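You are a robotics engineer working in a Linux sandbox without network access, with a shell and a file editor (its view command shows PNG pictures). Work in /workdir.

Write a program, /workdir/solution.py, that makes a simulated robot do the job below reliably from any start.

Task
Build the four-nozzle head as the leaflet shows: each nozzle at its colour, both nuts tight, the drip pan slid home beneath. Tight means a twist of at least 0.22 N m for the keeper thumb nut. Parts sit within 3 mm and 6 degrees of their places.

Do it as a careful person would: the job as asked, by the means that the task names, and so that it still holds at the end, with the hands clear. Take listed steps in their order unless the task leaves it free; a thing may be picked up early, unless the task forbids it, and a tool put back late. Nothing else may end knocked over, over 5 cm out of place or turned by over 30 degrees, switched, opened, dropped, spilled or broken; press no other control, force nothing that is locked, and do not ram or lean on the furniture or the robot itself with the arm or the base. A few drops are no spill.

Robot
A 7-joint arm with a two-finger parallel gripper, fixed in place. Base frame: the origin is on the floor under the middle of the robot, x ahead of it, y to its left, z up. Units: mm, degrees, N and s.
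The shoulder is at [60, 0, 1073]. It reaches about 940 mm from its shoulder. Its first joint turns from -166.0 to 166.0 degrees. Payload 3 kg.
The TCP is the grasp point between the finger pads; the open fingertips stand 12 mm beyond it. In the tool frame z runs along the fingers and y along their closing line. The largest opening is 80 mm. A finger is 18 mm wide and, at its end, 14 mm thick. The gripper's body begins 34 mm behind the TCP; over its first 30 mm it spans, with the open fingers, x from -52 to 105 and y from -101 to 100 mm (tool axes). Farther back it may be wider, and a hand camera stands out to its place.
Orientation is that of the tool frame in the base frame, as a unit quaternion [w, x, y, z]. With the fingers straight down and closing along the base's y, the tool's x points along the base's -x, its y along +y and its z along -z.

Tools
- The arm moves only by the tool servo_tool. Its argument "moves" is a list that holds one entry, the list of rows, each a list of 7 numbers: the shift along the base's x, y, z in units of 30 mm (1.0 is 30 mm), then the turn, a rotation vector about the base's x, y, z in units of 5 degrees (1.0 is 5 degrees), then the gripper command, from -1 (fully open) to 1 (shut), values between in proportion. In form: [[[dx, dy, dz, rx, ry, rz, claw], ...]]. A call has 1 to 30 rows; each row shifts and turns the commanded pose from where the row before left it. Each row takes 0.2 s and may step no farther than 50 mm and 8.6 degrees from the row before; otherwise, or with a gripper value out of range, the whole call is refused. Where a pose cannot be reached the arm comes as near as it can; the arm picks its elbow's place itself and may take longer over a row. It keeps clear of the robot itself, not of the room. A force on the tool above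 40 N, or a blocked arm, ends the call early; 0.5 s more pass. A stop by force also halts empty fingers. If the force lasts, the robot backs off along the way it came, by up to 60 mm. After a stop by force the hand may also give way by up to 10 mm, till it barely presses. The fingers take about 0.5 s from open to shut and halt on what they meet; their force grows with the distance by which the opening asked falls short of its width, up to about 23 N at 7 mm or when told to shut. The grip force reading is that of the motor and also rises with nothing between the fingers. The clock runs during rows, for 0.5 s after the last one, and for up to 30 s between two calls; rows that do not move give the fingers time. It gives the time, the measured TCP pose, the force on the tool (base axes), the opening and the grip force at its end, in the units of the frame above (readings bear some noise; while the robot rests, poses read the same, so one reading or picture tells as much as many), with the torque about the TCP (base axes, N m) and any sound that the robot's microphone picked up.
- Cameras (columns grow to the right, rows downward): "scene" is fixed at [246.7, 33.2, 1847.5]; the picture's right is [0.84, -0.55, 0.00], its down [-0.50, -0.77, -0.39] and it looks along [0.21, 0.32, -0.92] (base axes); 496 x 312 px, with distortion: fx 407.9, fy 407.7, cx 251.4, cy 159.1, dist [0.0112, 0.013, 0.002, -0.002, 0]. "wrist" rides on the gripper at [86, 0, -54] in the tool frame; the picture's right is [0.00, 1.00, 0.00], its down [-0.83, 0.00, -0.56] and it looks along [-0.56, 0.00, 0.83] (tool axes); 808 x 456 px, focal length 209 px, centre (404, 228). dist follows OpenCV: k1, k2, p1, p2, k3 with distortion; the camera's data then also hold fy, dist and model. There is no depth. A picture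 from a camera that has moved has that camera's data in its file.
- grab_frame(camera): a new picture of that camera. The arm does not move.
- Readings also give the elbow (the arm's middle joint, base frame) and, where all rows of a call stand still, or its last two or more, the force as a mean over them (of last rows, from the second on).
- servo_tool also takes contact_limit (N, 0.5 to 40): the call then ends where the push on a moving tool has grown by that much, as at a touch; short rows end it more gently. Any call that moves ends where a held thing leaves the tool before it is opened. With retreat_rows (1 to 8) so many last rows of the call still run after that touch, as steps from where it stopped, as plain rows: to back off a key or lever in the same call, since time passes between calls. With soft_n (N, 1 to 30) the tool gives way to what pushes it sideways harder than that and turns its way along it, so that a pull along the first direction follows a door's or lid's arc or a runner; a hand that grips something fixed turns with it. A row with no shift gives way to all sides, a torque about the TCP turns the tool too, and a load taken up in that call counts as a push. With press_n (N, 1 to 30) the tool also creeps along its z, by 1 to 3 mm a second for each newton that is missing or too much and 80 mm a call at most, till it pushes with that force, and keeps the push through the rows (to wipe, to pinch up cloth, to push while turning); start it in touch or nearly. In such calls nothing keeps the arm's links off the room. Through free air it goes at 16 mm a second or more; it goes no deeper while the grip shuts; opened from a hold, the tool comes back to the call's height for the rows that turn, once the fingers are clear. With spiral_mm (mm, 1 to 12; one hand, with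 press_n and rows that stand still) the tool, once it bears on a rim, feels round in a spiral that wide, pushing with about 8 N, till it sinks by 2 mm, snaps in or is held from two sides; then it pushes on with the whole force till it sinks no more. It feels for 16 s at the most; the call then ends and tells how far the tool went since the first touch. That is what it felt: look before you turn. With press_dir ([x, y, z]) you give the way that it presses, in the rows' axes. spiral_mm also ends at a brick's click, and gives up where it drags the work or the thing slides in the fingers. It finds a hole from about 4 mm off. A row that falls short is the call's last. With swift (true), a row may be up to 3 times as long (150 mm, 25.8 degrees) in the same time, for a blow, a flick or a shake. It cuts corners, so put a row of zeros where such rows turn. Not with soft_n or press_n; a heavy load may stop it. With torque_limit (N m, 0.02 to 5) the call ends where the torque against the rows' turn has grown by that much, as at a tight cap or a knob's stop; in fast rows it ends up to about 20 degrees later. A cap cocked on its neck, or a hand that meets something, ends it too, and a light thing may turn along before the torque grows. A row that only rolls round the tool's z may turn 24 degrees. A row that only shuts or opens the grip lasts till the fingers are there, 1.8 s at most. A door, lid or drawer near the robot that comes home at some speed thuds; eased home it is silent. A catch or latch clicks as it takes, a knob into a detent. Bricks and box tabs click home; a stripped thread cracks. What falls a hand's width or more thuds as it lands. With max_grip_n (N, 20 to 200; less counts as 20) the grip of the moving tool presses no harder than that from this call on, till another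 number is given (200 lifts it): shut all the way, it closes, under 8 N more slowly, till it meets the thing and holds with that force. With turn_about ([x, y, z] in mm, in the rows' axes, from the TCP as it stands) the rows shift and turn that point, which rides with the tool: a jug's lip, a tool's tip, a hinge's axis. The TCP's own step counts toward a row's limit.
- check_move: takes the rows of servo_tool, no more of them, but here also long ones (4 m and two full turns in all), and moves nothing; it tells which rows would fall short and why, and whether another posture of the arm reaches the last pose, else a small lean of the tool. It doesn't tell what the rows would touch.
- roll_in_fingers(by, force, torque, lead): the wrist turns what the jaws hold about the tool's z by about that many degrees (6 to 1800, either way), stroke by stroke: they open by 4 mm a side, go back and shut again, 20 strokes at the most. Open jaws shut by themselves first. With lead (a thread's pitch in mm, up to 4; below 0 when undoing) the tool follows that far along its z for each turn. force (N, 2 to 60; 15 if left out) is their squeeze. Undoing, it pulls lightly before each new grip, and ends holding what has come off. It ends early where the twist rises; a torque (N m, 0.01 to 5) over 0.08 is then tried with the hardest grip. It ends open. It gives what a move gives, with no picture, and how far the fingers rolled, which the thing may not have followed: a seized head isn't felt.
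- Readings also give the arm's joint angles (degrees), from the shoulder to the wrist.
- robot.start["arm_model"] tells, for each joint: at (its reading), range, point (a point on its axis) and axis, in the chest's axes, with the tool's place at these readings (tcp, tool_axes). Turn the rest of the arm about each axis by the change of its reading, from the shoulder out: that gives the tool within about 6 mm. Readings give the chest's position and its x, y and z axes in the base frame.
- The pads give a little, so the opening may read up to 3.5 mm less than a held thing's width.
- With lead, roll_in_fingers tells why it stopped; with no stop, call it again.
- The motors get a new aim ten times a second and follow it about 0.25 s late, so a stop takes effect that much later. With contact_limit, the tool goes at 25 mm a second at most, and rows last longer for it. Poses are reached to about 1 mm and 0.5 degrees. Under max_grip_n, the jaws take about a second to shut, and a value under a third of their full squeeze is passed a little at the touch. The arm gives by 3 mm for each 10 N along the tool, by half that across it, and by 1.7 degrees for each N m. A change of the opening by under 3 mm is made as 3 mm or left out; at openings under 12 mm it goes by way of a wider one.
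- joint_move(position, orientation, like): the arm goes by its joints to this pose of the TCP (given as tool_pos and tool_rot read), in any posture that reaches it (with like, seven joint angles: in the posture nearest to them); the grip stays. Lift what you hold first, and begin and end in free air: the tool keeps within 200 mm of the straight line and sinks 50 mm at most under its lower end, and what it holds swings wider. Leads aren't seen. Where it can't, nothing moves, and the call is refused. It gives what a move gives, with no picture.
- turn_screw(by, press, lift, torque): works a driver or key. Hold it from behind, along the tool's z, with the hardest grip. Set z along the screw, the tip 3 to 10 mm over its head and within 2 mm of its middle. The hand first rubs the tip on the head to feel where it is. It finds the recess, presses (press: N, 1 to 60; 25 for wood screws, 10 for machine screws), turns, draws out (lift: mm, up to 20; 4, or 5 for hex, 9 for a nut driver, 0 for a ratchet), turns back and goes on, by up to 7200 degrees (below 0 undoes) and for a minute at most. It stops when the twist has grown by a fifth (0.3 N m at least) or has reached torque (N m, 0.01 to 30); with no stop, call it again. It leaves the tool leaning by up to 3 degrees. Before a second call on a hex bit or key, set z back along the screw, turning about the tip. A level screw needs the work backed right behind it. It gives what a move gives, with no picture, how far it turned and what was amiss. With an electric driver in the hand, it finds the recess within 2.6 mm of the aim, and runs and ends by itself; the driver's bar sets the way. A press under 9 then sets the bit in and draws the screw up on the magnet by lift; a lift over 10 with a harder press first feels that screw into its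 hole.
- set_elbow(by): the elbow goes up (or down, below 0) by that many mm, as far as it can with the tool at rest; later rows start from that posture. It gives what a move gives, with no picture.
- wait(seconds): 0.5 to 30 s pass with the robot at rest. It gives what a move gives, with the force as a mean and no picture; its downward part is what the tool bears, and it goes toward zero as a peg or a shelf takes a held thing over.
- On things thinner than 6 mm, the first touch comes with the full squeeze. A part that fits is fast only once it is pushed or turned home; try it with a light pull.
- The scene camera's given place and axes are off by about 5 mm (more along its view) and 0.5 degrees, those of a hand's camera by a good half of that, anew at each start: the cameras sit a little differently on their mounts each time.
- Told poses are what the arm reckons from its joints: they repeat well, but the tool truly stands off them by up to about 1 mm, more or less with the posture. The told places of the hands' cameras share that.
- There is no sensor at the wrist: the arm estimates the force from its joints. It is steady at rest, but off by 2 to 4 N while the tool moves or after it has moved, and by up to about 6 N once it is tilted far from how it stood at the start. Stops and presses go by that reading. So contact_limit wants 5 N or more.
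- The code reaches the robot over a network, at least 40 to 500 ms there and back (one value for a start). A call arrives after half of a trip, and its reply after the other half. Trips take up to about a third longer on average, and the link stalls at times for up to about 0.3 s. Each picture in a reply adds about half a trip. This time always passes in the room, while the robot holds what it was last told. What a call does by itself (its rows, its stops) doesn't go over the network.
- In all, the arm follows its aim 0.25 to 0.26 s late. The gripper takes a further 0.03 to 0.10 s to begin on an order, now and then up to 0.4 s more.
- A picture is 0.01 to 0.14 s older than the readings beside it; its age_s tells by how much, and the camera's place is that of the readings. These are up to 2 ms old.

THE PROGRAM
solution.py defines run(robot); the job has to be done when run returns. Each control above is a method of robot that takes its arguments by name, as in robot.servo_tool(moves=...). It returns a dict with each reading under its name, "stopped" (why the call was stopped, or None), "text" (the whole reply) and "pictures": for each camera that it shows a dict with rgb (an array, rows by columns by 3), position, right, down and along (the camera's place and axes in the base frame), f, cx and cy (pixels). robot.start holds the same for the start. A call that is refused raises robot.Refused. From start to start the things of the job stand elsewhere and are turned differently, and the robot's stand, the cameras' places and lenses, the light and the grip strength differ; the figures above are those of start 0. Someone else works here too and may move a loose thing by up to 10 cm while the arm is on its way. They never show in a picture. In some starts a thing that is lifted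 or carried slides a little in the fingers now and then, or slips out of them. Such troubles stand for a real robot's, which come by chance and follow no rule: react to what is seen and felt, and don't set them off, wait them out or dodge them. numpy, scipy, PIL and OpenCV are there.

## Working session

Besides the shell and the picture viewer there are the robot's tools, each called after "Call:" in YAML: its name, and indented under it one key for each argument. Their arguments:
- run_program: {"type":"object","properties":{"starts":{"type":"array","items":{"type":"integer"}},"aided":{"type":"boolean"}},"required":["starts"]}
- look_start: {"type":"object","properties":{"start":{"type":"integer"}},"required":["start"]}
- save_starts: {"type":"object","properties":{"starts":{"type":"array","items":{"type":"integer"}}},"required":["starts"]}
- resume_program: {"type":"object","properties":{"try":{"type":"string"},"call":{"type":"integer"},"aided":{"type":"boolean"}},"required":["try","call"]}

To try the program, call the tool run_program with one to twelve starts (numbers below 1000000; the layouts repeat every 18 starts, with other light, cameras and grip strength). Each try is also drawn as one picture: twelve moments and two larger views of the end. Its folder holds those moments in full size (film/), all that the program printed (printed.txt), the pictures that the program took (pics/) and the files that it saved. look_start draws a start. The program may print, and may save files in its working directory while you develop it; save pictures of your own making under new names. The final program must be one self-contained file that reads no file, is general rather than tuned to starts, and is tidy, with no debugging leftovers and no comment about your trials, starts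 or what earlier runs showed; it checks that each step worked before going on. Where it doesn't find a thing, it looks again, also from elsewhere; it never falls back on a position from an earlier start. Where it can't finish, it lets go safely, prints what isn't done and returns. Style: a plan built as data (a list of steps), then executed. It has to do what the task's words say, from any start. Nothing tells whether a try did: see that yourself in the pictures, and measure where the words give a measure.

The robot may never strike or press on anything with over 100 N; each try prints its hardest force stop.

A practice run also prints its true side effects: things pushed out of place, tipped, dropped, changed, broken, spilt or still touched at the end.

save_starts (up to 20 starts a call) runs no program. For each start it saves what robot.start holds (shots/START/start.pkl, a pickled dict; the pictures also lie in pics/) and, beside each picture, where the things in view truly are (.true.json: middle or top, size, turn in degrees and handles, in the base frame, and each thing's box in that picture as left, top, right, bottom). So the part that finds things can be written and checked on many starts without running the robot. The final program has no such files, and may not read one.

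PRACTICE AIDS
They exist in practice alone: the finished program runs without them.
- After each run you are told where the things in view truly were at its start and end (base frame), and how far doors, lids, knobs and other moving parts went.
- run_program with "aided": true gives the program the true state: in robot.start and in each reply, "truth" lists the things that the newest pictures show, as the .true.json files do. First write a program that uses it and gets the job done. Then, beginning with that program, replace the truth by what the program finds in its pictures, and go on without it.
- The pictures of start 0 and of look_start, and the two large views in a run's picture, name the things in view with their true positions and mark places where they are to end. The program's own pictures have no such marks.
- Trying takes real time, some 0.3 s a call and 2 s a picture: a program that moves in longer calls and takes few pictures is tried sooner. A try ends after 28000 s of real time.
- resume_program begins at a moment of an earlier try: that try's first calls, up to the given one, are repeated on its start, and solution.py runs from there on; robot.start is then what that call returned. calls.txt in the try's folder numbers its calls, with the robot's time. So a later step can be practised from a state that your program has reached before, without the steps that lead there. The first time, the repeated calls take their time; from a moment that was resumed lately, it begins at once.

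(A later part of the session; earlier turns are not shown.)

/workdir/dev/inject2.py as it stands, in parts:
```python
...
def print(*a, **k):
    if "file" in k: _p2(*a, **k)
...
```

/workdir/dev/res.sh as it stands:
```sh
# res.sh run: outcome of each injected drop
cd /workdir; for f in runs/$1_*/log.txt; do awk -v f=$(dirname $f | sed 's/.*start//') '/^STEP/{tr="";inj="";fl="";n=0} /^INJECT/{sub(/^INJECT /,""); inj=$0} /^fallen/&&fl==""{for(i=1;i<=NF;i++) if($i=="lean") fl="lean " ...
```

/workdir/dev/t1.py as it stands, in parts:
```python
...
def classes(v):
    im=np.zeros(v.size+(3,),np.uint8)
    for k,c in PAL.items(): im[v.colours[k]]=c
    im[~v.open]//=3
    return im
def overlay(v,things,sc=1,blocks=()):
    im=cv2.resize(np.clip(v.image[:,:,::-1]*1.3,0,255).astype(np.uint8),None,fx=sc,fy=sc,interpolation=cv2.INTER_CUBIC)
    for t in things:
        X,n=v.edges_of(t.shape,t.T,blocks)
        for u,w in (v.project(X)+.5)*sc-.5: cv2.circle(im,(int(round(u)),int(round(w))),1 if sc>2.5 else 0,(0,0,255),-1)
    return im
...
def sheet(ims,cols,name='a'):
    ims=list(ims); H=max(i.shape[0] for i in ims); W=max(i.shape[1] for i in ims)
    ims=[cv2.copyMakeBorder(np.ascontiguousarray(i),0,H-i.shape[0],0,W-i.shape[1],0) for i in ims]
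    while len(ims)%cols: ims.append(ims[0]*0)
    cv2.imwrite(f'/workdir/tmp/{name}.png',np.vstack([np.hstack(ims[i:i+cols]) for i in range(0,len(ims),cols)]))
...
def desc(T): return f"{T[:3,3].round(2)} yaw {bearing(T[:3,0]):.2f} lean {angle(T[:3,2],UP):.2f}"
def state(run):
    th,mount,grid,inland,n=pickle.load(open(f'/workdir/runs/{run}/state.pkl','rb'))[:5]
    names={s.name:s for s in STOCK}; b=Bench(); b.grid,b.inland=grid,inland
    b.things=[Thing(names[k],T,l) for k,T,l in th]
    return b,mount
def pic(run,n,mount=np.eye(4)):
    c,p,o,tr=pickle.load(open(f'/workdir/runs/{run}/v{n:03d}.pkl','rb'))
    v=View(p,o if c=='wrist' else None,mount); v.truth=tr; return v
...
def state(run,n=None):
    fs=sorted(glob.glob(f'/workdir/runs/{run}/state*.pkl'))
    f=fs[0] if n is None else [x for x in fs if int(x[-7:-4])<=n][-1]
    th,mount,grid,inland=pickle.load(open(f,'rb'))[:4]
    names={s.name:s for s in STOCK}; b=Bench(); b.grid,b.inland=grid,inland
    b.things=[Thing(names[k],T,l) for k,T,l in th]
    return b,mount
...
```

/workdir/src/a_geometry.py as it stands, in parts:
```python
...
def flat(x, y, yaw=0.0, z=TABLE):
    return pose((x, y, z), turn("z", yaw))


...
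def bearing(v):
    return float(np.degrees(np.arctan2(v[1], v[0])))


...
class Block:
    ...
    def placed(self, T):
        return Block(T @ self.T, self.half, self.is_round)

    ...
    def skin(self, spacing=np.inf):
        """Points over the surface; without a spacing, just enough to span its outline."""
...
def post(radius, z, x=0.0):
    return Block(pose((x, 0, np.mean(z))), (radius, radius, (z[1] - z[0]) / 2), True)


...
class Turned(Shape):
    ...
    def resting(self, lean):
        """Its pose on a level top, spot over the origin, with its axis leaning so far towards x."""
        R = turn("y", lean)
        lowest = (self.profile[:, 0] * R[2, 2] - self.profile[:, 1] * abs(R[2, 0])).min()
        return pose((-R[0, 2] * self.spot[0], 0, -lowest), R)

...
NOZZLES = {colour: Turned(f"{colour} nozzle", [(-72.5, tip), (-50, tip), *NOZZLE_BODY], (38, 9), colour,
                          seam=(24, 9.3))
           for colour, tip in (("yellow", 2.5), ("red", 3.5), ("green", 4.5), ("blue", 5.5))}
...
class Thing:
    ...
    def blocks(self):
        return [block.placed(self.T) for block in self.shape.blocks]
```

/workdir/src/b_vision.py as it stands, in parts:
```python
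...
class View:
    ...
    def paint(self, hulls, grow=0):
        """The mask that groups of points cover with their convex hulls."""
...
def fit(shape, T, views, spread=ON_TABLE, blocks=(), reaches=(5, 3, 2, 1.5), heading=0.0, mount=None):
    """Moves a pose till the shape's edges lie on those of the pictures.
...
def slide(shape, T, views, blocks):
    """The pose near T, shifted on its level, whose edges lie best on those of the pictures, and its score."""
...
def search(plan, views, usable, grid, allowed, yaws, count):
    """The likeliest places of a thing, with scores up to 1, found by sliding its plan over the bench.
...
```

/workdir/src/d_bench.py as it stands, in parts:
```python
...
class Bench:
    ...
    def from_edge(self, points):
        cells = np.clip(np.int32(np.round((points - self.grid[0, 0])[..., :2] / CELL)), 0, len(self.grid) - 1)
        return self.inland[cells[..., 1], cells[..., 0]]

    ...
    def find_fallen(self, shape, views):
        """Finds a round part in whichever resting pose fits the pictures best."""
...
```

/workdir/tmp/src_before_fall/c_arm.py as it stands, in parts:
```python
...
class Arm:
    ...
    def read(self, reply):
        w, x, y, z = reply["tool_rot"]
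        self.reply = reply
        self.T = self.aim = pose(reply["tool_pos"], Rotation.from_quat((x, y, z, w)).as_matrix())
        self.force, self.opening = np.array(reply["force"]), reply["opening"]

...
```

```bash
cd /workdir && cat tmp/n4.py dev/t1.py dev/sub.py dev/fallall.sh dev/simall.sh dev/dropall.sh; ls runs | tail -30
```

```text
exec(open('dev/t1.py').read())
import re
def note(*a): print(*[desc(x) if isinstance(x,np.ndarray) and x.shape==(4,4) else x for x in a])
for run,title,col in (('027_start6','put the green','green'),('027_start4','put the red','red'),('027_start1','put the yellow','yellow'),('027_start1','put the green','green')):
    L=open(f'runs/{run}/log.txt').read().split('STEP '+title)[1].split('RESULT')[0]
    cp=int(re.search(r'checkpoint (\d+)',L).group(1)); pics=[int(x) for x in re.findall(r'#(\d+) picture',L.split('test drop')[1])]
    b,m=state(run,cp); sh=NOZZLES[col]; b.things=[t for t in b.things if t.shape is not sh]
    if 'seated' in L.split('fallen')[0]: pics=pics[2:]
    for k in (0,3):
        views=[pic(run,n,m) for n in pics[k:k+3]]; print(run,col,pics[k:k+3])
        b.take_stock(views,[sh],fallen=True)
        if b.all(sh):
            P=Planner(b); part=b.all(sh)[0]; P.removal(part) or P.pinch(part); break
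import pickle,json,time,glob,os
MODS=sorted(glob.glob('/workdir/src/*.py'))
exec(''.join(open(m).read() for m in MODS))
np.set_printoptions(suppress=True,precision=2,linewidth=170)
PAL=dict(mat=(60,110,60),grey=(200,200,200),black=(120,0,120),orange=(0,128,255),red=(0,0,255),yellow=(0,255,255),green=(0,255,0),blue=(255,0,0))
def classes(v):
    im=np.zeros(v.size+(3,),np.uint8)
    for k,c in PAL.items(): im[v.colours[k]]=c
    im[~v.open]//=3
    return im
def overlay(v,things,sc=1,blocks=()):
    im=cv2.resize(np.clip(v.image[:,:,::-1]*1.3,0,255).astype(np.uint8),None,fx=sc,fy=sc,interpolation=cv2.INTER_CUBIC)
    for t in things:
        X,n=v.edges_of(t.shape,t.T,blocks)
        for u,w in (v.project(X)+.5)*sc-.5: cv2.circle(im,(int(round(u)),int(round(w))),1 if sc>2.5 else 0,(0,0,255),-1)
    return im
def crop(v,things,at,half=60,sc=4,blocks=()):
    im=overlay(v,things,sc,blocks); u,w=((v.project(at)+.5)*sc).astype(int); h=half*sc
    im=cv2.copyMakeBorder(im,h,h,h,h,0); u=np.clip(u,0,v.size[1]*sc); w=np.clip(w,0,v.size[0]*sc)
    im=im[w:w+2*h,u:u+2*h]
    return np.ascontiguousarray(im[::-1,::-1] if v.on_hand else im)
def sheet(ims,cols,name='a'):
    ims=list(ims); H=max(i.shape[0] for i in ims); W=max(i.shape[1] for i in ims)
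    ims=[cv2.copyMakeBorder(np.ascontiguousarray(i),0,H-i.shape[0],0,W-i.shape[1],0) for i in ims]
    while len(ims)%cols: ims.append(ims[0]*0)
    cv2.imwrite(f'/workdir/tmp/{name}.png',np.vstack([np.hstack(ims[i:i+cols]) for i in range(0,len(ims),cols)]))
def truth(i):
    d={}
    for f in sorted(glob.glob(f'/workdir/shots/{i%18}/pics/*.true.json')):
        j=json.load(open(f))
        for t in (j if isinstance(j,list) else j['things']): d[(t['name'],tuple(t['centre']))]=t
    return list(d.values())
def ov(i):
    return [View(p,o if c=='wrist' else None) for c,p,o in pickle.load(open(f'/workdir/runs/010_start{i}/ov.pkl','rb'))]
def desc(T): return f"{T[:3,3].round(2)} yaw {bearing(T[:3,0]):.2f} lean {angle(T[:3,2],UP):.2f}"
def state(run):
    th,mount,grid,inland,n=pickle.load(open(f'/workdir/runs/{run}/state.pkl','rb'))[:5]
    names={s.name:s for s in STOCK}; b=Bench(); b.grid,b.inland=grid,inland
    b.things=[Thing(names[k],T,l) for k,T,l in th]
    return b,mount
def pic(run,n,mount=np.eye(4)):
    c,p,o,tr=pickle.load(open(f'/workdir/runs/{run}/v{n:03d}.pkl','rb'))
    v=View(p,o if c=='wrist' else None,mount); v.truth=tr; return v
def note(*a): pass
def state(run,n=None):
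    fs=sorted(glob.glob(f'/workdir/runs/{run}/state*.pkl'))
    f=fs[0] if n is None else [x for x in fs if int(x[-7:-4])<=n][-1]
    th,mount,grid,inland=pickle.load(open(f,'rb'))[:4]
    names={s.name:s for s in STOCK}; b=Bench(); b.grid,b.inland=grid,inland
    b.things=[Thing(names[k],T,l) for k,T,l in th]
    return b,mount
def marked(v,shape,T,blocks=(),half=60,sc=4,at=None):
    """overlay with matched edge points green, unmatched red"""
    im=cv2.resize(np.clip(v.image[:,:,::-1]*1.3,0,255).astype(np.uint8),None,fx=sc,fy=sc,interpolation=cv2.INTER_CUBIC)
    X,n=v.edges_of(shape,T,blocks); e=v.match(X,n,1.5)
    for (u,w),x in zip((v.project(X)+.5)*sc-.5,e): cv2.circle(im,(int(round(u)),int(round(w))),1,(0,255,0) if abs(x)<0.7 else (0,0,255),-1)
    u,w=((v.project(apply(T,shape.middle) if at is None else at)+.5)*sc).astype(int); h=half*sc
    im=cv2.copyMakeBorder(im,h,h,h,h,0); u=np.clip(u,0,v.size[1]*sc); w=np.clip(w,0,v.size[0]*sc)
    return np.ascontiguousarray(im[w:w+2*h,u:u+2*h][::-1,::-1])
def sub(f,a,b):
    s=open(f).read(); assert s.count(a)==1,(f,a,s.count(a)); open(f,'w').write(s.replace(a,b))
A,B,C,D,E,F,G=[f'/workdir/src/{n}.py' for n in 'a_geometry b_vision c_arm d_bench e_plan f_job g_build'.split()]
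cd /workdir; export OMP_NUM_THREADS=1 OPENBLAS_NUM_THREADS=1
timeout 2000 python dev/fallen.py 0 2 > tmp/s0.txt 2>&1 &
timeout 2000 python dev/fallen.py 1 2 > tmp/s1.txt 2>&1; wait
cat tmp/s0.txt tmp/s1.txt | sort -n > tmp/fall.txt; grep -v " good " tmp/fall.txt | sed 's/start//' | cut -c1-150; echo good: $(grep -c " good " tmp/fall.txt); grep " good " tmp/fall.txt | awk '{print $3 $4, $(NF-2)}' | grep / | sort -t/ -k2 | head -24 | tr '\n' ' '
# simall.sh from count nudge
cd /workdir; h=$(($2/2)); export OMP_NUM_THREADS=1 OPENBLAS_NUM_THREADS=1
timeout 560 python dev/sim.py $1 $(($1+h)) $3 > tmp/s0.txt 2>&1 &
timeout 560 python dev/sim.py $(($1+h)) $(($1+$2)) $3 > tmp/s1.txt 2>&1; wait
cat tmp/s0.txt tmp/s1.txt | grep -v "ok picks [0-9]* troubles 0" | cut -c1-170; echo clean: $(cat tmp/s0.txt tmp/s1.txt | grep -c "ok picks [0-9]* troubles 0"); cat tmp/s0.txt tmp/s1.txt | awk '{if($NF>m)m=$NF; t+=$NF} END{print "cpu max",m,"mean",t/NR}'
cd /workdir; h=$(($2/2)); export OMP_NUM_THREADS=1 OPENBLAS_NUM_THREADS=1
timeout 560 python dev/drops.py $1 $(($1+h)) > tmp/s0.txt 2>&1 &
timeout 560 python dev/drops.py $(($1+h)) $(($1+$2)) > tmp/s1.txt 2>&1; wait
cat tmp/s0.txt tmp/s1.txt | grep -v " ok |" | sed "s/lies where the fingers can't take it/nograsp/; s/array//; s/np.float64//; s/  */ /g" | cut -c1-150; echo ok: $(cat tmp/s0.txt tmp/s1.txt | grep -c " ok |") by pinch: $(cat tmp/s0.txt tmp/s1.txt | grep " ok |" | grep -c pinch); cat tmp/s0.txt tmp/s1.txt | awk '{if($NF>m)m=$NF; t+=$NF} END{print "n",NR,"cpu max",m,"mean",t/NR}'
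022_start9
023_start1000
023_start1001
023_start1002
023_start1003
023_start1004
023_start1005
023_start1006
023_start1007
023_start1008
023_start1009
023_start1010
023_start1011
024_start0
024_start11
024_start3
024_start5
024_start7
025_start1005
026_start1005
027_start1
027_start2
027_start4
027_start6
028_start10
028_start12
028_start13
028_start14
028_start8
028_start9
```

```bash
cd /workdir && sh dev/res.sh 028 200; awk '/STEP put the red/,/RESULT/' runs/028_start10/log.txt | grep -v "^advance" | sed 's/  */ /g' | cut -c1-170 | head -90
```

```text
10 ok slide the drip pan home 68 |  picks 2 
10 ok bush 3 47 | lean 0.00 picks 2 
10 ok yellow nozzle 78 | lean 95.05 picks 3 ; the part slipped out of the fingers
10 FAIL blue nozzle the blue nozzle lies where the fingers can't take it [([21, -362, -725], 90, 283)] | lean 87.52 picks 1 ; the blue nozzle lies where the fingers can't take ; the blue nozzle lies w
10 FAIL red nozzle no red nozzle is in sight [([275, -206, 16], 96, 432)] | lean 94.22 picks 2 ; no red nozzle is in sight; no red nozzle is in sight; no red nozzle is in sight
10 ok nut 1 244 | lean 90.12 picks 2 
12 ok bush 1 67 | lean 0.00 picks 2 ; something on the bench has been moved
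12 ok bush 3 46 | lean 0.00 picks 2 
12 ok green nozzle 140 | lean 97.28 picks 3 
12 ok blue nozzle 119 | lean 87.66 picks 3 
12 ok keeper 75 |  picks 3 
12 FAIL nut 2 the thumb nut is not where it was [([-145, 0, 147], 0, 551), ([361, 3, 17], 90, 610)] | lean 180.00 picks 2 ; the thumb nut is not where it was; the thumb nut is not where it was; the th
13 ok bush 2 342 | lean 180.00 picks 2 ; the guide bush is not where it was; the guide bush is not where it was
13 FAIL bush 4 no guide bush is in sight [([29, 0, 109], 0, 571), ([92, -2, 117], 28, 565), ([-90, 0, 109], 0, 596), ([-30, 0, 109], 0, 580)] | lean 180.00 picks 0 ; the guide bush lies where the fing
13 ok green nozzle 128 | lean 94.87 picks 3 
13 ok red nozzle 52 |  picks 2 
13 ok put spacer 1 60 | lean 0.00 picks 2 
14 ok bush 1 47 | lean 0.00 picks 2 
14 FAIL bush 4 there is no clear way for the hand [([-89, -1, 108], 0, 534), ([30, 0, 108], 0, 518), ([135, -228, 12], 0, 304), ([-30, 0, 108], 0, 523)] | lean 0.00 picks 0 ; the guide bush lies where
14 ok yellow nozzle 110 | lean 95.29 picks 3 
14 FAIL red nozzle the red nozzle lies where the fingers can't take it [([-223, -13, 15], 95, 571)] | lean 95.24 picks 1 ; the guide bush is not where it was; the red nozzle lies where the fingers can
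8 ok slide the drip pan home 66 |  picks 2 
8 ok bush 2 68 | lean 0.00 picks 2 
8 ok bush 3 58 | lean 180.00 picks 2 
8 ok green nozzle 66 | lean 96.23 picks 2 
8 ok red nozzle 101 | lean 95.98 picks 3 ; the part slipped out of the fingers
8 ok nut 1 350 | lean 180.00 picks 5 ; the thumb nut has slid too far in the fingers
9 ok slide the drip pan home 57 |  picks 2 
9 ok bush 2 56 | lean 180.00 picks 2 
9 FAIL yellow nozzle the yellow nozzle lies where the fingers can't take it [([-262, 29, 16], 95, 727)] | lean 95.57 picks 1 ; the yellow nozzle lies where the fingers can't tak; the yellow nozzle lie
9 ok put spacer 1 150 | lean 0.00 picks 2 
9 FAIL put spacer 2 no spacer is in sight [([56, -397, -731], 180, 258), ([-145, 1, 119], 0, 666)] | lean 0.00 picks 0 ; no spacer is in sight; no spacer is in sight; no spacer is in sight; no spacer 
STEP put the red nozzle in at its mark
 checkpoint 309 cpu 427.47
carry red nozzle True 17.92 [143.56 841.98 864.87 84.33 15. ] 59.95
 #310 17r t 801.30 [144.1, 840.8, 907.0] F [-3.1, -2.3, 1.5] o 49.00 0.10 j [ 27 48 -28 56 9]
 #311 picture wrist
refit red nozzle [143.32 842.57 819.77] yaw 133.10 lean 0.00 0.75 134 by [-0.29 0.08 -0.18]
 #312 3r t 802.70 [143.9, 841.2, 873.3] F [-1.1, -1.0, 2.9] o 35.00 0.10 j [ 26 47 -28 54 9]
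 #313 1r t 803.50 [143.5, 841.2, 865.4] F [-0.5, -1.7, 1.7] o 35.00 0.10 j [ 26 47 -28 53 9]
 #314 1r t 804.20 [143.7, 842.2, 863.9] F [-0.2, -1.2, 1.2] o 35.00 0.00 j [ 26 46 -28 54 9]
 #315 picture wrist
refit red nozzle [143.13 842.31 819.93] yaw 133.10 lean 0.00 0.79 300 by [-0.19 -0.27 0.16]
 #316 1r t 805.40 [143.7, 842.1, 864.0] F [-0.1, -1.7, 1.3] o 18.60 32.10 j [ 26 46 -28 54 9]
gripped 18.60 [11.68 0.32 43.04] [ 0.43 -0.17 -0.53]
 #317 5r t 806.90 [143.1, 842.3, 950.7] F [-2.2, -0.4, -0.8] o 18.60 32.10 j [ 27 45 -27 61 8]
 #318 7r t 809.40 [202.7, 580.8, 990.2] F [-1.0, -0.6, 2.1] o 32.60 0.10 j [ 38 116 -13 50 11] heard: thud
INJECT red nozzle at [-167. -106. 251.] row 4 of 14
 #319 1r t 810.20 [202.6, 580.9, 990.1] F [-1.0, 0.0, 1.4] o 0.00 25.20 j [ 38 115 -13 51 11]
TROUBLE test drop
 #320 1r t 811.00 [202.7, 580.9, 990.2] F [-1.0, 0.0, 1.4] o 0.00 24.30 j [ 38 115 -13 51 11]
 #321 3r t 812.10 [202.5, 580.9, 1015.4] F [-0.6, -0.5, 0.2] o 0.00 25.20 j [ 39 114 -11 54 10]
 #322 14r t 815.90 [169.5, 569.5, 929.7] F [-1.4, 0.2, 0.8] o 80.00 0.00 j [ 31 118 -2 47 78]
 #323 picture wrist
 #324 14r t 819.40 [200.2, 540.9, 930.1] F [-0.3, 1.6, 1.6] o 80.00 0.00 j [ 41 117 -19 57 -3]
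 #325 picture wrist
 #326 15r t 823.10 [230.6, 570.9, 930.2] F [0.5, 0.3, 2.0] o 80.00 0.10 j [ 52 116 -39 51 -80]
 #327 picture wrist
 #328 25r t 853.70 [101.7, 713.6, 929.9] F [-0.3, -0.8, 0.1] o 80.00 0.00 j [24 82 -8 62 80]
 #329 picture wrist
 #330 15r t 857.40 [135.3, 686.8, 929.9] F [-0.2, -0.6, 0.6] o 80.00 0.10 j [ 36 82 -27 71 -1]
 #331 picture wrist
 #332 15r t 861.10 [160.3, 721.7, 930.1] F [0.9, 1.0, 1.7] o 80.00 0.10 j [ 46 80 -46 67 -84]
 #333 picture wrist
 #334 30r t 895.40 [170.3, 568.7, 1040.1] F [-1.3, 0.8, 1.0] o 80.00 0.10 j [ 32 113 3 61 75]
 #335 picture wrist
 #336 14r t 898.90 [201.4, 539.6, 1040.3] F [-3.5, 0.0, 1.6] o 80.00 0.00 j [ 38 112 -8 68 -10]
 #337 picture wrist
 #338 15r t 902.60 [231.4, 570.2, 1040.2] F [-0.5, -1.1, 0.9] o 80.00 0.00 j [ 44 112 -19 58 -95]
 #339 picture wrist
 #340 25r t 937.70 [100.6, 710.6, 1040.2] F [-1.0, -0.5, 1.0] o 80.00 0.10 j [22 76 -5 73 80]
 #341 picture wrist
 #342 14r t 941.10 [135.5, 685.7, 1040.1] F [-0.1, 1.3, 1.7] o 80.00 0.00 j [ 33 75 -20 82 -5]
 #343 picture wrist
 #344 15r t 944.80 [160.2, 721.0, 1040.1] F [2.0, 0.3, 0.2] o 80.00 0.00 j [ 43 74 -36 75 -90]
 #345 picture wrist
fallen red nozzle 0.00 [263.36 678.68 752.88] yaw -147.51 lean 94.22 0.65 581 [0.91] 0.89
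carry red nozzle True -inf None None
carry red nozzle False -inf None None
pinch red nozzle 16.00 False 0 1.23 [230.56 659.69 756.5 210.07 -22. ]
 #346 12r t 961.40 [230.2, 660.0, 798.4] F [0.3, -1.1, 1.9] o 49.00 0.10 j [ 31 101 -69 39 -85]
 #347 picture wrist
refit red nozzle [262.93 678.39 753. ] yaw -148.06 lean 94.97 0.64 203 by [-0.43 -0.29 0.12]
 #348 3r t 962.80 [229.3, 659.6, 764.9] F [-0.6, 0.6, 2.5] o 35.00 0.00 j [ 30 98 -71 38 -84]
 #349 1r t 963.50 [229.8, 659.3, 757.1] F [-1.7, 0.2, 1.4] o 35.00 0.10 j [ 29 98 -71 37 -83]
 #350 picture wrist
refit red nozzle [262.98 678.54 753.2 ] yaw -148.19 lean 95.10 0.58 389 by [0.05 0.15 0.2 ]
 #351 1r t 964.70 [230.3, 659.0, 757.0] F [-1.6, -0.3, 1.5] o 13.40 31.70 j [ 29 98 -71 37 -83]
gripped 13.40 [34.42 0.04 17.41] [ 0.62 -0.45 -0.06]
 #352 2r t 965.60 [230.2, 659.4, 793.1] F [-0.2, -1.3, 1.6] o 13.40 32.30 j [ 31 100 -68 39 -86]
 #353 30r t 973.20 [472.3, 211.0, 914.6] F [-3.1, 1.2, 0.1] o 13.40 31.80 j [ 13 127 -2 64 2]
 #354 3r t 974.40 [472.9, 211.9, 798.7] F [-3.3, 0.6, -0.4] o 13.40 32.10 j [ 12 128 -7 50 4]
 #355 6r {'contact_limit': 12} t 976.60 [472.9, 211.8, 758.2] F [-3.2, 1.3, 4.1] o 13.40 32.00 j [ 12 126 -9 46 6]
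 #356 1r t 977.40 [472.8, 212.1, 756.6] F [-3.0, 2.0, 4.3] o 13.40 31.50 j [ 12 126 -9 46 6]
 #357 1r t 978.10 [473.2, 212.0, 755.6] F [-2.4, 1.9, 5.5] o 13.40 32.00 j [ 12 126 -9 46 6]
 #358 1r t 978.90 [472.5, 211.1, 755.7] F [-3.2, 2.4, 3.2] o 13.40 32.00 j [ 12 126 -9 45 6]
 #359 1r t 979.80 [472.5, 210.9, 754.5] F [-3.0, 1.4, 1.8] o 29.40 0.00 j [ 12 126 -9 45 6]
 #360 3r t 981.00 [472.1, 210.8, 796.9] F [-4.7, 0.2, -0.7] o 29.40 0.00 j [ 13 128 -8 50 5]
 #361 16r t 985.20 [425.3, 218.6, 929.2] F [-1.0, 0.2, -0.4] o 80.00 0.10 j [ 17 149 15 39 65]
 #362 picture wrist
 #363 15r t 988.90 [422.6, 176.1, 929.3] F [-2.8, 0.6, 0.4] o 80.00 0.00 j [ 12 149 -1 46 -15]
 #364 picture wrist
 #365 15r t 992.50 [465.5, 173.1, 929.2] F [-2.7, 0.4, -0.3] o 80.00 0.00 j [ 6 149 -12 34 -98]
 #366 picture wrist
 #367 29r t 1020.50 [425.1, 220.5, 1039.8] F [-1.6, -1.1, 2.3] o 80.00 0.00 j [ 23 142 18 60 65]
 #368 picture wrist
 #369 15r t 1024.20 [422.8, 177.9, 1039.9] F [-3.4, 1.3, 0.6] o 80.00 0.10 j [ 13 142 2 64 -18]
 #370 picture wrist
 #371 15r t 1027.90 [465.6, 175.2, 1039.9] F [-0.7, -0.8, -0.4] o 80.00 0.10 j [ 3 143 -9 52 -101]
 #372 picture wrist
 #373 27r t 1055.60 [593.2, 260.3, 1039.3] F [-3.7, 0.3, 1.5] o 80.00 0.00 j [ 5 109 8 63 72]
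 #374 picture wrist
 #375 14r t 1059.00 [588.7, 218.3, 1039.6] F [0.6, 1.0, 0.0] o 80.00 0.00 j [ 10 109 -4 69 -13]
 #376 picture wrist
 #377 14r t 1062.50 [630.3, 213.8, 1040.0] F [-1.4, 1.8, 1.3] o 80.00 0.00 j [ 15 110 -13 58 -98]
 #378 picture wrist
 #379 22r t 1083.10 [346.1, 519.2, 1039.4] F [-3.0, 2.1, 0.4] o 80.00 0.00 j [ 23 110 4 62 75]
 #380 picture wrist
 #381 14r t 1086.60 [367.0, 482.3, 1040.0] F [-0.4, -0.5, 1.6] o 80.00 0.20 j [ 29 109 -8 69 -10]
 #382 picture wrist
 #383 14r t 1090.20 [404.2, 502.9, 1040.0] F [-0.7, -0.2, 1.7] o 80.00 0.10 j [ 36 110 -18 59 -95]
 #384 picture wrist
```

```bash
cd /workdir && cat > tmp/p1.py <<'EOF'
exec(open('dev/t1.py').read())
run='028_start10'
b,m=state(run,309)
vs=[pic(run,n,m) for n in (362,363,364,366,368,370) if os.path.exists(f'runs/{run}/v{n:03d}.pkl')]
print([ (t['name'],t['centre']) for t in vs[0].truth if 'red' in t['name']])
sheet([overlay(v,[])[::-1,::-1] for v in vs[:2]]+[classes(v)[::-1,::-1] for v in vs[:2]],2)
for t in b.things: print(t.shape.name,desc(t.T),t.loose)
EOF
python tmp/p1.py
```

```text
[('red trial nozzle', [445.0, 197.0, 755.0])]
frame [396.14 537.48 739.39] yaw -45.05 lean 0.00 False
keeper bar [ 50.74 635.17 739.86] yaw 127.16 lean 0.00 True
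caddy [194.86 787.73 739.95] yaw 133.10 lean 0.00 True
leaflet [500.32 666.21 740.18] yaw -61.49 lean 0.00 False
red nozzle [143.61 842.49 819.95] yaw 133.10 lean 0.00 True
spacer [675.46 332.55 739.97] yaw 1.31 lean 0.00 True
spacer [363.52 395.95 740.11] yaw -1.19 lean 0.00 True
thumb nut [606.4  243.64 739.88] yaw -25.38 lean 0.00 True
thumb nut [699.42 418.31 739.99] yaw -18.50 lean 0.00 True
drip pan [398.27 539.6  749.39] yaw -45.05 lean 0.00 False
guide bush [332.56 601.18 835.39] yaw -45.05 lean 0.00 False
guide bush [374.95 558.72 835.39] yaw -45.05 lean 0.00 False
guide bush [417.34 516.25 835.39] yaw -45.05 lean 0.00 False
guide bush [459.73 473.79 835.39] yaw -45.05 lean 0.00 False
green nozzle [417.34 516.25 859.39] yaw -45.05 lean 0.00 False
yellow nozzle [332.56 601.18 859.39] yaw -45.05 lean 0.00 False
blue nozzle [-900.    0.  740.] yaw 0.00 lean 0.00 False
```

View /workdir/tmp/a.png

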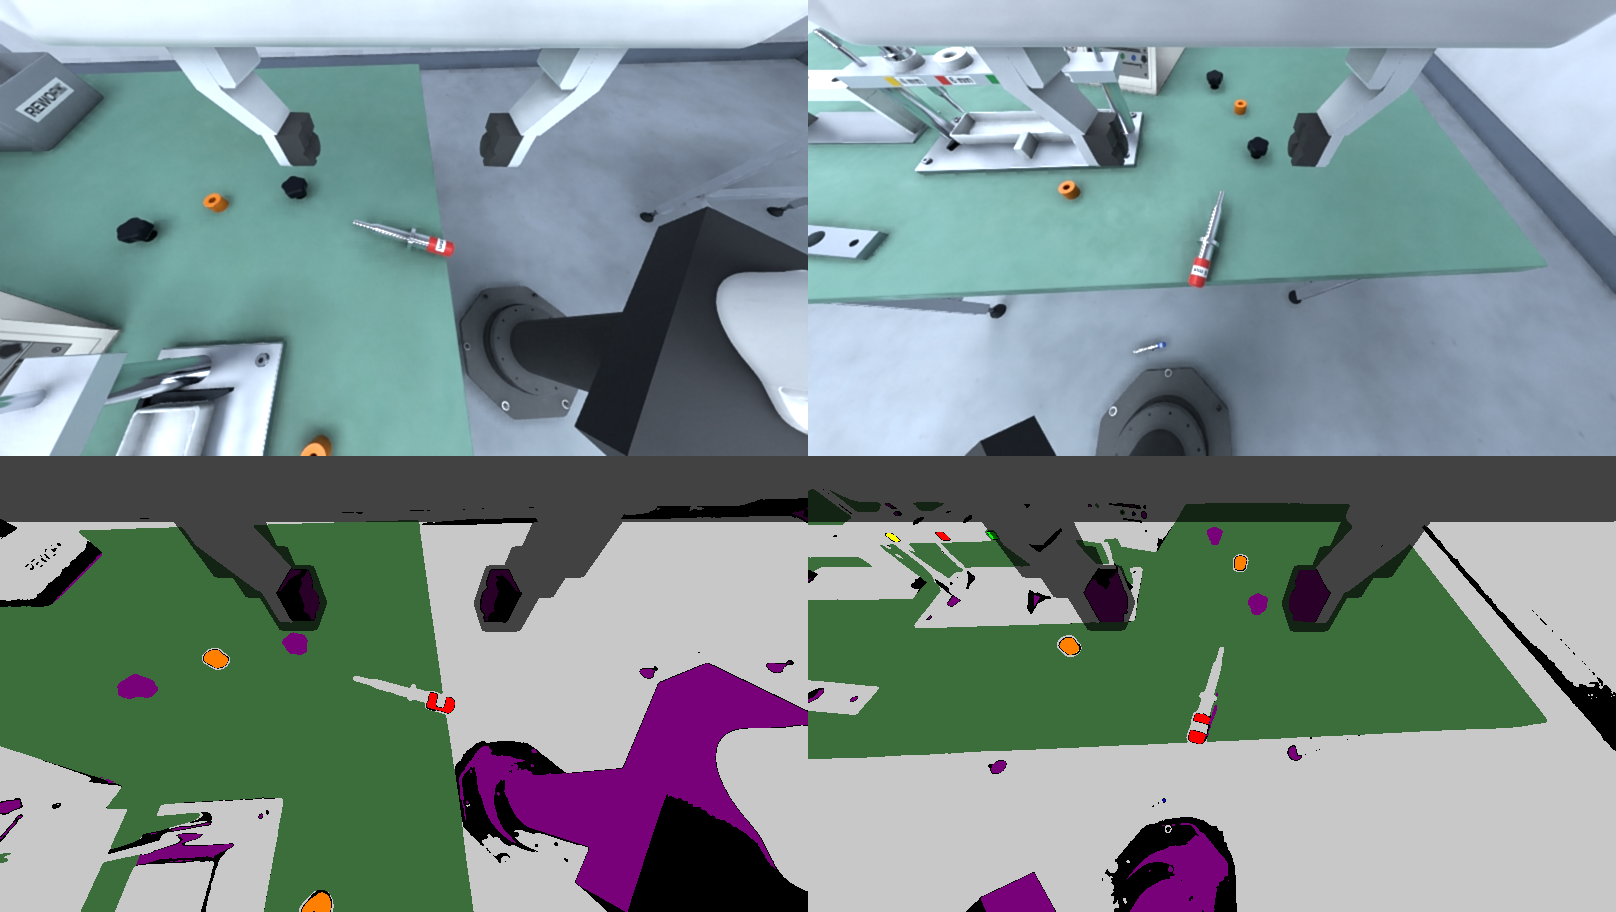

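```bash
cd /workdir && cat > tmp/p2.py <<'EOF'
exec(open('dev/t1.py').read())
def note(*a): print(*[desc(x) if isinstance(x,np.ndarray) and x.shape==(4,4) else x for x in a])
run='028_start10'
b,m=state(run,309)
sh=NOZZLES['red']; b.things=[t for t in b.things if t.shape is not sh]
for ns in ((362,364,366),(368,370,372)):
    vs=[pic(run,n,m) for n in ns]
    usable=[v.open for v in vs]
    plan=[(13,'red',[post(9,(-9,9))])]
    for s,T in search(plan,vs,usable,b.grid,b.inland>-8,[0],4): print(round(s,2),T[:3,3],b.from_edge(T[:3,3]))
    for s,T in search(plan,vs,usable,b.grid,b.inland>-40,[0],2): print('  ',round(s,2),T[:3,3],b.from_edge(T[:3,3]))
    b.find_fallen(sh,vs); b.things=[t for t in b.things if t.shape is not sh]
print([t for t in vs[0].truth if 'red' in t['name']])
EOF
python tmp/p2.py
```

```text
0.51 [413.21 176.88 740.  ] 21.9088
0.36 [337.21 804.88 740.  ] 359.83817
0.23 [709.21 152.88 740.  ] 190.04488
0.23 [825.21 548.88 740.  ] 197.17928
   0.51 [413.21 176.88 740.  ] 21.9088
   0.36 [337.21 804.88 740.  ] 359.83817
0.45 [413.21 176.88 740.  ] 21.9088
0.28 [769.21 148.88 740.  ] 146.22725
0.19 [977.21 668.88 740.  ] 10.9544
0.19 [837.21 208.88 740.  ] 142.40724
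   0.45 [413.21 176.88 740.  ] 21.9088
   0.28 [769.21 148.88 740.  ] 146.22725
[{'name': 'red trial nozzle', 'centre': [445.0, 197.0, 755.0], 'size': [28.0, 28.0, 128.0], 'yaw': 118.0, 'tilt': 96, 'foot_top_z': [733.0, 777.0]}]
```

```bash
cd /workdir && cat > tmp/p3.py <<'EOF'
exec(open('dev/t1.py').read())
run='028_start10'
b,m=state(run,309)
shape=NOZZLES['red']; b.things=[t for t in b.things if t.shape is not shape]
views=[pic(run,n,m) for n in (362,364,366)]
usable=[v.open for v in views]; blocks=b.blocks()
spot=flat(413.2,176.9)
near = post(2.5 * shape.spot[1] + 10, (0, 30)).placed(spot).skin()
patches = [view.paint([near]) & view.colours[shape.colour] & ok for view, ok in zip(views, usable)]
overlap=functools.partial(b.overlap, shape, views, patches)
poses=[spot @ flat(0, 0, yaw, 0) @ shape.resting(96) for yaw in range(0,360,3)]
o=np.array([overlap(T) for T in poses]); print(o)
for i in range(64,76):
    sc,T=slide(shape,poses[i],views,blocks); f=fit(shape,T,views,(4,4,3,0,3,8),blocks,heading=bearing(T[:3,2])); print(i*3,o[i],sc,f.support,f.count)
EOF
python tmp/p3.py
```

```text
[0.89 0.9  0.92 0.93 0.95 0.95 0.96 0.96 0.96 0.95 0.95 0.94 0.93 0.92 0.92 0.91 0.9  0.9  0.89 0.88 0.87 0.86 0.85 0.84 0.83 0.82 0.81 0.8  0.78 0.77 0.76 0.75 0.73
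 0.71 0.69 0.66 0.64 0.6  0.56 0.52 0.46 0.39 0.33 0.25 0.23 0.22 0.22 0.23 0.23 0.24 0.24 0.25 0.26 0.26 0.27 0.28 0.29 0.3  0.31 0.32 0.34 0.36 0.38 0.4  0.42 0.44
 0.47 0.52 0.59 0.68 0.74 0.67 0.58 0.53 0.47 0.44 0.42 0.4  0.38 0.36 0.34 0.32 0.31 0.29 0.28 0.26 0.26 0.25 0.24 0.24 0.24 0.23 0.23 0.22 0.22 0.21 0.21 0.21 0.21
 0.21 0.21 0.21 0.21 0.21 0.21 0.22 0.23 0.27 0.36 0.43 0.5  0.57 0.62 0.67 0.72 0.75 0.78 0.81 0.84 0.86]
192 0.41839622641509433 0.5814822729379853 0.3391167192429022 634
195 0.4442090395480226 0.6158628247328858 0.33796296296296297 648
198 0.47296661965209214 0.6388353138435178 0.34822804314329736 649
201 0.5234172746528595 0.6748789296452377 0.46333853354134164 641
204 0.5903301886792452 0.7636020458375925 0.7085987261146497 628
207 0.6777463460631777 0.889752844752462 0.7085987261146497 628
210 0.7356672932330827 0.7597963094711304 0.7054140127388535 628
213 0.6677577741407529 0.7005143838242678 0.4208 625
216 0.5841746888941066 0.6282987161794552 0.4182692307692308 624
219 0.5263649090060663 0.5755464922127955 0.2966507177033493 627
222 0.4712456344586729 0.5513829247627913 0.26366559485530544 622
225 0.4405039664022399 0.5044047513112101 0.2841091492776886 623
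```

```bash
cd /workdir && grep -h "^fallen guide" runs/028_start{8,9,10,12,13,14}/log.txt | sed 's/  */ /g; s/\[ /[/g; s/fallen guide bush//; s/yaw [-0-9.]*//' | awk '{print}' | cut -c1-90 | head -70; cat dev/fallen.py | head -60
```

```text
 0.00 [769.9 6.45 739.67]  lean 0.00 0.78 140 [0.97] 0.90
 0.00 [677.09 -94.97 764.05]  lean 180.00 0.72 200 [0.95] 0.91
 0.00 [615.46 -397.04 750.83]  lean 68.69 0.98 211 [0.95] 0.93
 0.00 [630.48 -376.89 739.82]  lean 0.00 0.87 187 [0.95] 0.93
 0.00 [859.21 15.98 763. ]  lean 180.00 0.77 203 [0.93] 0.89
 0.00 [573.22 -339.73 763.37]  lean 180.00 0.68 195 [0.95] 0.90
 0.00 [572.19 -364.7 750.26]  lean 68.86 0.93 222 [0.95] 0.93
 0.00 [538.61 321.98 739.51]  lean 0.00 0.81 188 [0.95] 0.93
 0.00 [348.69 168.82 740.27]  lean 0.00 0.78 187 [0.94] 0.93
 0.00 [343.03 265.47 740.21]  lean 0.00 0.81 191 [0.94] 0.93
 0.00 [603.9 303.07 740.09]  lean 0.00 0.81 182 [0.95] 0.92
 109.18 [331.69 529.95 873.62]  lean 180.00 0.60 163 [1.] 0.75
 109.18 [459.48 396.96 843.86]  lean 0.00 0.63 171 [1.] 0.85
 109.18 [459.49 396.46 845.09]  lean 0.00 0.69 183 [1.] 0.84
 9.18 [325.12 579.35 772.81]  lean 180.00 0.61 72 [0.99] 0.74
 109.18 [374.23 487.63 873.31]  lean 180.00 0.65 164 [1.] 0.80
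 109.18 [416.51 445.41 872.9 ]  lean 180.00 0.65 155 [1.] 0.85
 109.18 [374.27 487.84 873.47]  lean 180.00 0.68 164 [1.] 0.80
 109.18 [416.52 445.51 873.41]  lean 180.00 0.62 143 [1.] 0.79
 109.18 [416.42 445.39 872.95]  lean 180.00 0.66 155 [1.] 0.84
 109.18 [374.13 487.76 873.26]  lean 180.00 0.63 164 [1.] 0.79
 109.18 [416.4 445.32 873.29]  lean 180.00 0.60 144 [1.] 0.80
 109.18 [374.37 487.68 872.83]  lean 180.00 0.61 151 [1.] 0.83
 109.18 [416.43 445.3 873.32]  lean 180.00 0.63 155 [1.] 0.84
 0.00 [332.55 224.67 740.12]  lean 0.00 0.88 190 [0.97] 0.93
 0.00 [329.58 140.32 740.35]  lean 0.00 0.77 191 [0.49] 0.92
 0.00 [329.43 140.49 740.09]  lean 0.00 0.79 190 [0.52] 0.93
 0.00 [329.3 140.43 739.91]  lean 0.00 0.83 144 [0.6] 0.85
 10.28 [295.83 502.33 768.34]  lean 89.71 0.66 73 [0.73] 0.66
 0.00 [329.23 138.9 739.42]  lean 0.00 0.83 154 [0.33] 0.88
 0.00 [329.12 139.2 739.21]  lean 0.00 0.94 147 [0.35] 0.91
 110.28 [331.47 460.15 873.91]  lean 180.00 0.65 164 [1.] 0.81
 110.28 [374.63 418.18 874.15]  lean 180.00 0.63 163 [1.] 0.78
 0.00 [329.41 140.69 739.96]  lean 0.00 0.84 144 [0.58] 0.83
 10.28 [294.75 503.36 767.3 ]  lean 89.70 0.67 73 [0.72] 0.79
 0.00 [329.33 139.28 739.65]  lean 0.00 0.83 154 [0.32] 0.87
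 0.00 [329.33 139.01 739.48]  lean 0.00 0.83 154 [0.26] 0.87
 0.00 [329.1 139.33 739.4 ]  lean 0.00 0.99 148 [0.35] 0.91
 10.28 [320.23 503.09 767.51]  lean 89.93 0.65 88 [1.] 0.69
 0.00 [329.08 138.98 739.46]  lean 0.00 0.86 153 [0.32] 0.89
 0.00 [329.06 138.68 739.26]  lean 0.00 0.85 153 [0.22] 0.89
 0.00 [329.05 139.4 739.36]  lean 0.00 0.93 148 [0.34] 0.91
 110.28 [332.08 460.49 874.14]  lean 180.00 0.68 90 [1.] 0.74
 110.28 [374.53 418.26 874.06]  lean 180.00 0.64 160 [1.] 0.80
 110.28 [416.85 375.82 874.55]  lean 180.00 0.73 86 [0.95] 0.75
 0.00 [328.95 140.59 739.9 ]  lean 0.00 0.88 144 [0.59] 0.85
 110.28 [417.19 376.3 875.47]  lean 180.00 0.61 82 [0.88] 0.79
 0.00 [328.77 139.5 739.25]  lean 0.00 0.90 148 [0.34] 0.91
 0.00 [236.3 524.05 755.72]  lean 90.19 0.64 113 [0.57] 0.72
 0.00 [328.61 139.09 738.83]  lean 0.00 0.91 148 [0.2] 0.91
 110.28 [332.05 460.99 874.21]  lean 180.00 0.77 90 [0.99] 0.78
 110.28 [374.36 418.42 873.98]  lean 180.00 0.64 160 [1.] 0.80
 110.28 [416.67 375.81 874.38]  lean 180.00 0.78 96 [0.93] 0.73
 0.00 [329.36 139. 739.3 ]  lean 0.00 0.89 152 [0.39] 0.91
 0.00 [329.24 139.02 739.51]  lean 0.00 0.84 153 [0.32] 0.88
 0.00 [329.21 138.7 739.31]  lean 0.00 0.86 153 [0.22] 0.88
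 0.00 [329.26 139.64 739.59]  lean 0.00 0.86 153 [0.32] 0.88
 110.28 [417.01 375.87 874.79]  lean 180.00 0.64 107 [0.93] 0.63
 0.00 [329.02 139. 739.21]  lean 0.00 0.94 148 [0.34] 0.91
 110.28 [374.55 418.25 873.95]  lean 180.00 0.62 160 [1.] 0.80
 110.28 [417.02 376.01 874.88]  lean 180.00 0.72 88 [0.95] 0.79
 0.00 [329.11 139.29 739.44]  lean 0.00 0.99 147 [0.34] 0.91
 10.28 [338.14 505.9 767.85]  lean 90.00 0.63 84 [0.92] 0.76
# offline: recognition of dropped parts on the pictures of collect runs
import re,sys
exec(open('/workdir/dev/t1.py').read())
NOTES=[]
def note(*a): NOTES.append(a)
NAMES={s.name:s for s in STOCK}
def cases():
    for d in sorted(glob.glob('/workdir/runs/024_*')):
        run=d.split('/')[-1]; L=open(d+'/log.txt').read().split('\n')
        for i,l in enumerate(L):
            if l.startswith('INJECT'):
                shape=NAMES[re.match(r'INJECT (.*) at',l).group(1)]; cp=None; pics=[]
                for m in L[i+1:]:
                    if m.startswith(('STEP','TRUTH')): break
                    if 'checkpoint' in m: cp=int(m.split()[1])
                    elif 'picture' in m and cp: pics.append(int(m.split()[0][1:]))
                for k in range(0,min(len(pics)-2,6),3): yield run,shape,cp,pics[k:k+3],k//3
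def load(run,shape,cp,pics):
    b,m=state(run,cp); views=[pic(run,n,m) for n in pics]
    key=shape.name.split()[0] if shape in NOZZLES.values() else shape.name
    tr=[t for v in views for t in v.truth if key in t['name']]
    tr=[t for t in tr if all(np.linalg.norm(o.middle-t['centre'])>8 for o in b.all(shape))]
    return b,views,tr
if __name__=='__main__':
    C=list(cases())
    for k in range(int(sys.argv[1]),len(C),int(sys.argv[2])):
        run,shape,cp,pics,rnd=C[k]; b,views,tr=load(run,shape,cp,pics); NOTES.clear(); before=list(b.things); t0=time.process_time()
        b.take_stock(views,[shape],fallen=True)
        got=[t for t in b.things if t not in before]
        moving=max([np.linalg.norm(np.subtract(t['centre'],tr[0]['centre'])) for t in tr],default=0)
        ns=[n for n in NOTES if n[0]=='fallen']; ns=ns[-1:] if got else sorted(ns,key=lambda n:n[4]*(n[5]>30))[-1:]
        info=[f"z{n[2]:.0f}/s{n[4]:.2f}/n{n[5]}/o{n[6].max():.2f}/c{n[7]:.2f}" for n in ns]
        tr=[t for t in tr if t['centre'][2]>700]
        t=min(tr,key=lambda t:np.linalg.norm(got[0].middle-t['centre'])) if got and tr else tr[-1] if tr else None
        loc=t and apply(inverse(b.all(FRAME)[0].T),t['centre']).round().astype(int).tolist()
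        if got:
            err=np.linalg.norm(got[0].middle-t['centre']) if t else 999; da=abs(angle(got[0].T[:3,2],UP)-t['tilt']) if t else 0
            if shape is SPACER and da>170: da=180-da
            res='good' if err<3.5 and da<4 else f'WRONG {err:.0f}mm {da:.0f}deg'
        else: res='MISS' if t and t['centre'][2]>700 else 'none'
        print(k,run[4:],shape.name,'r%d'%rnd,res,t and (loc,t['tilt']),*info[-3:],'cpu %.0f'%(time.process_time()-t0),flush=True)
```

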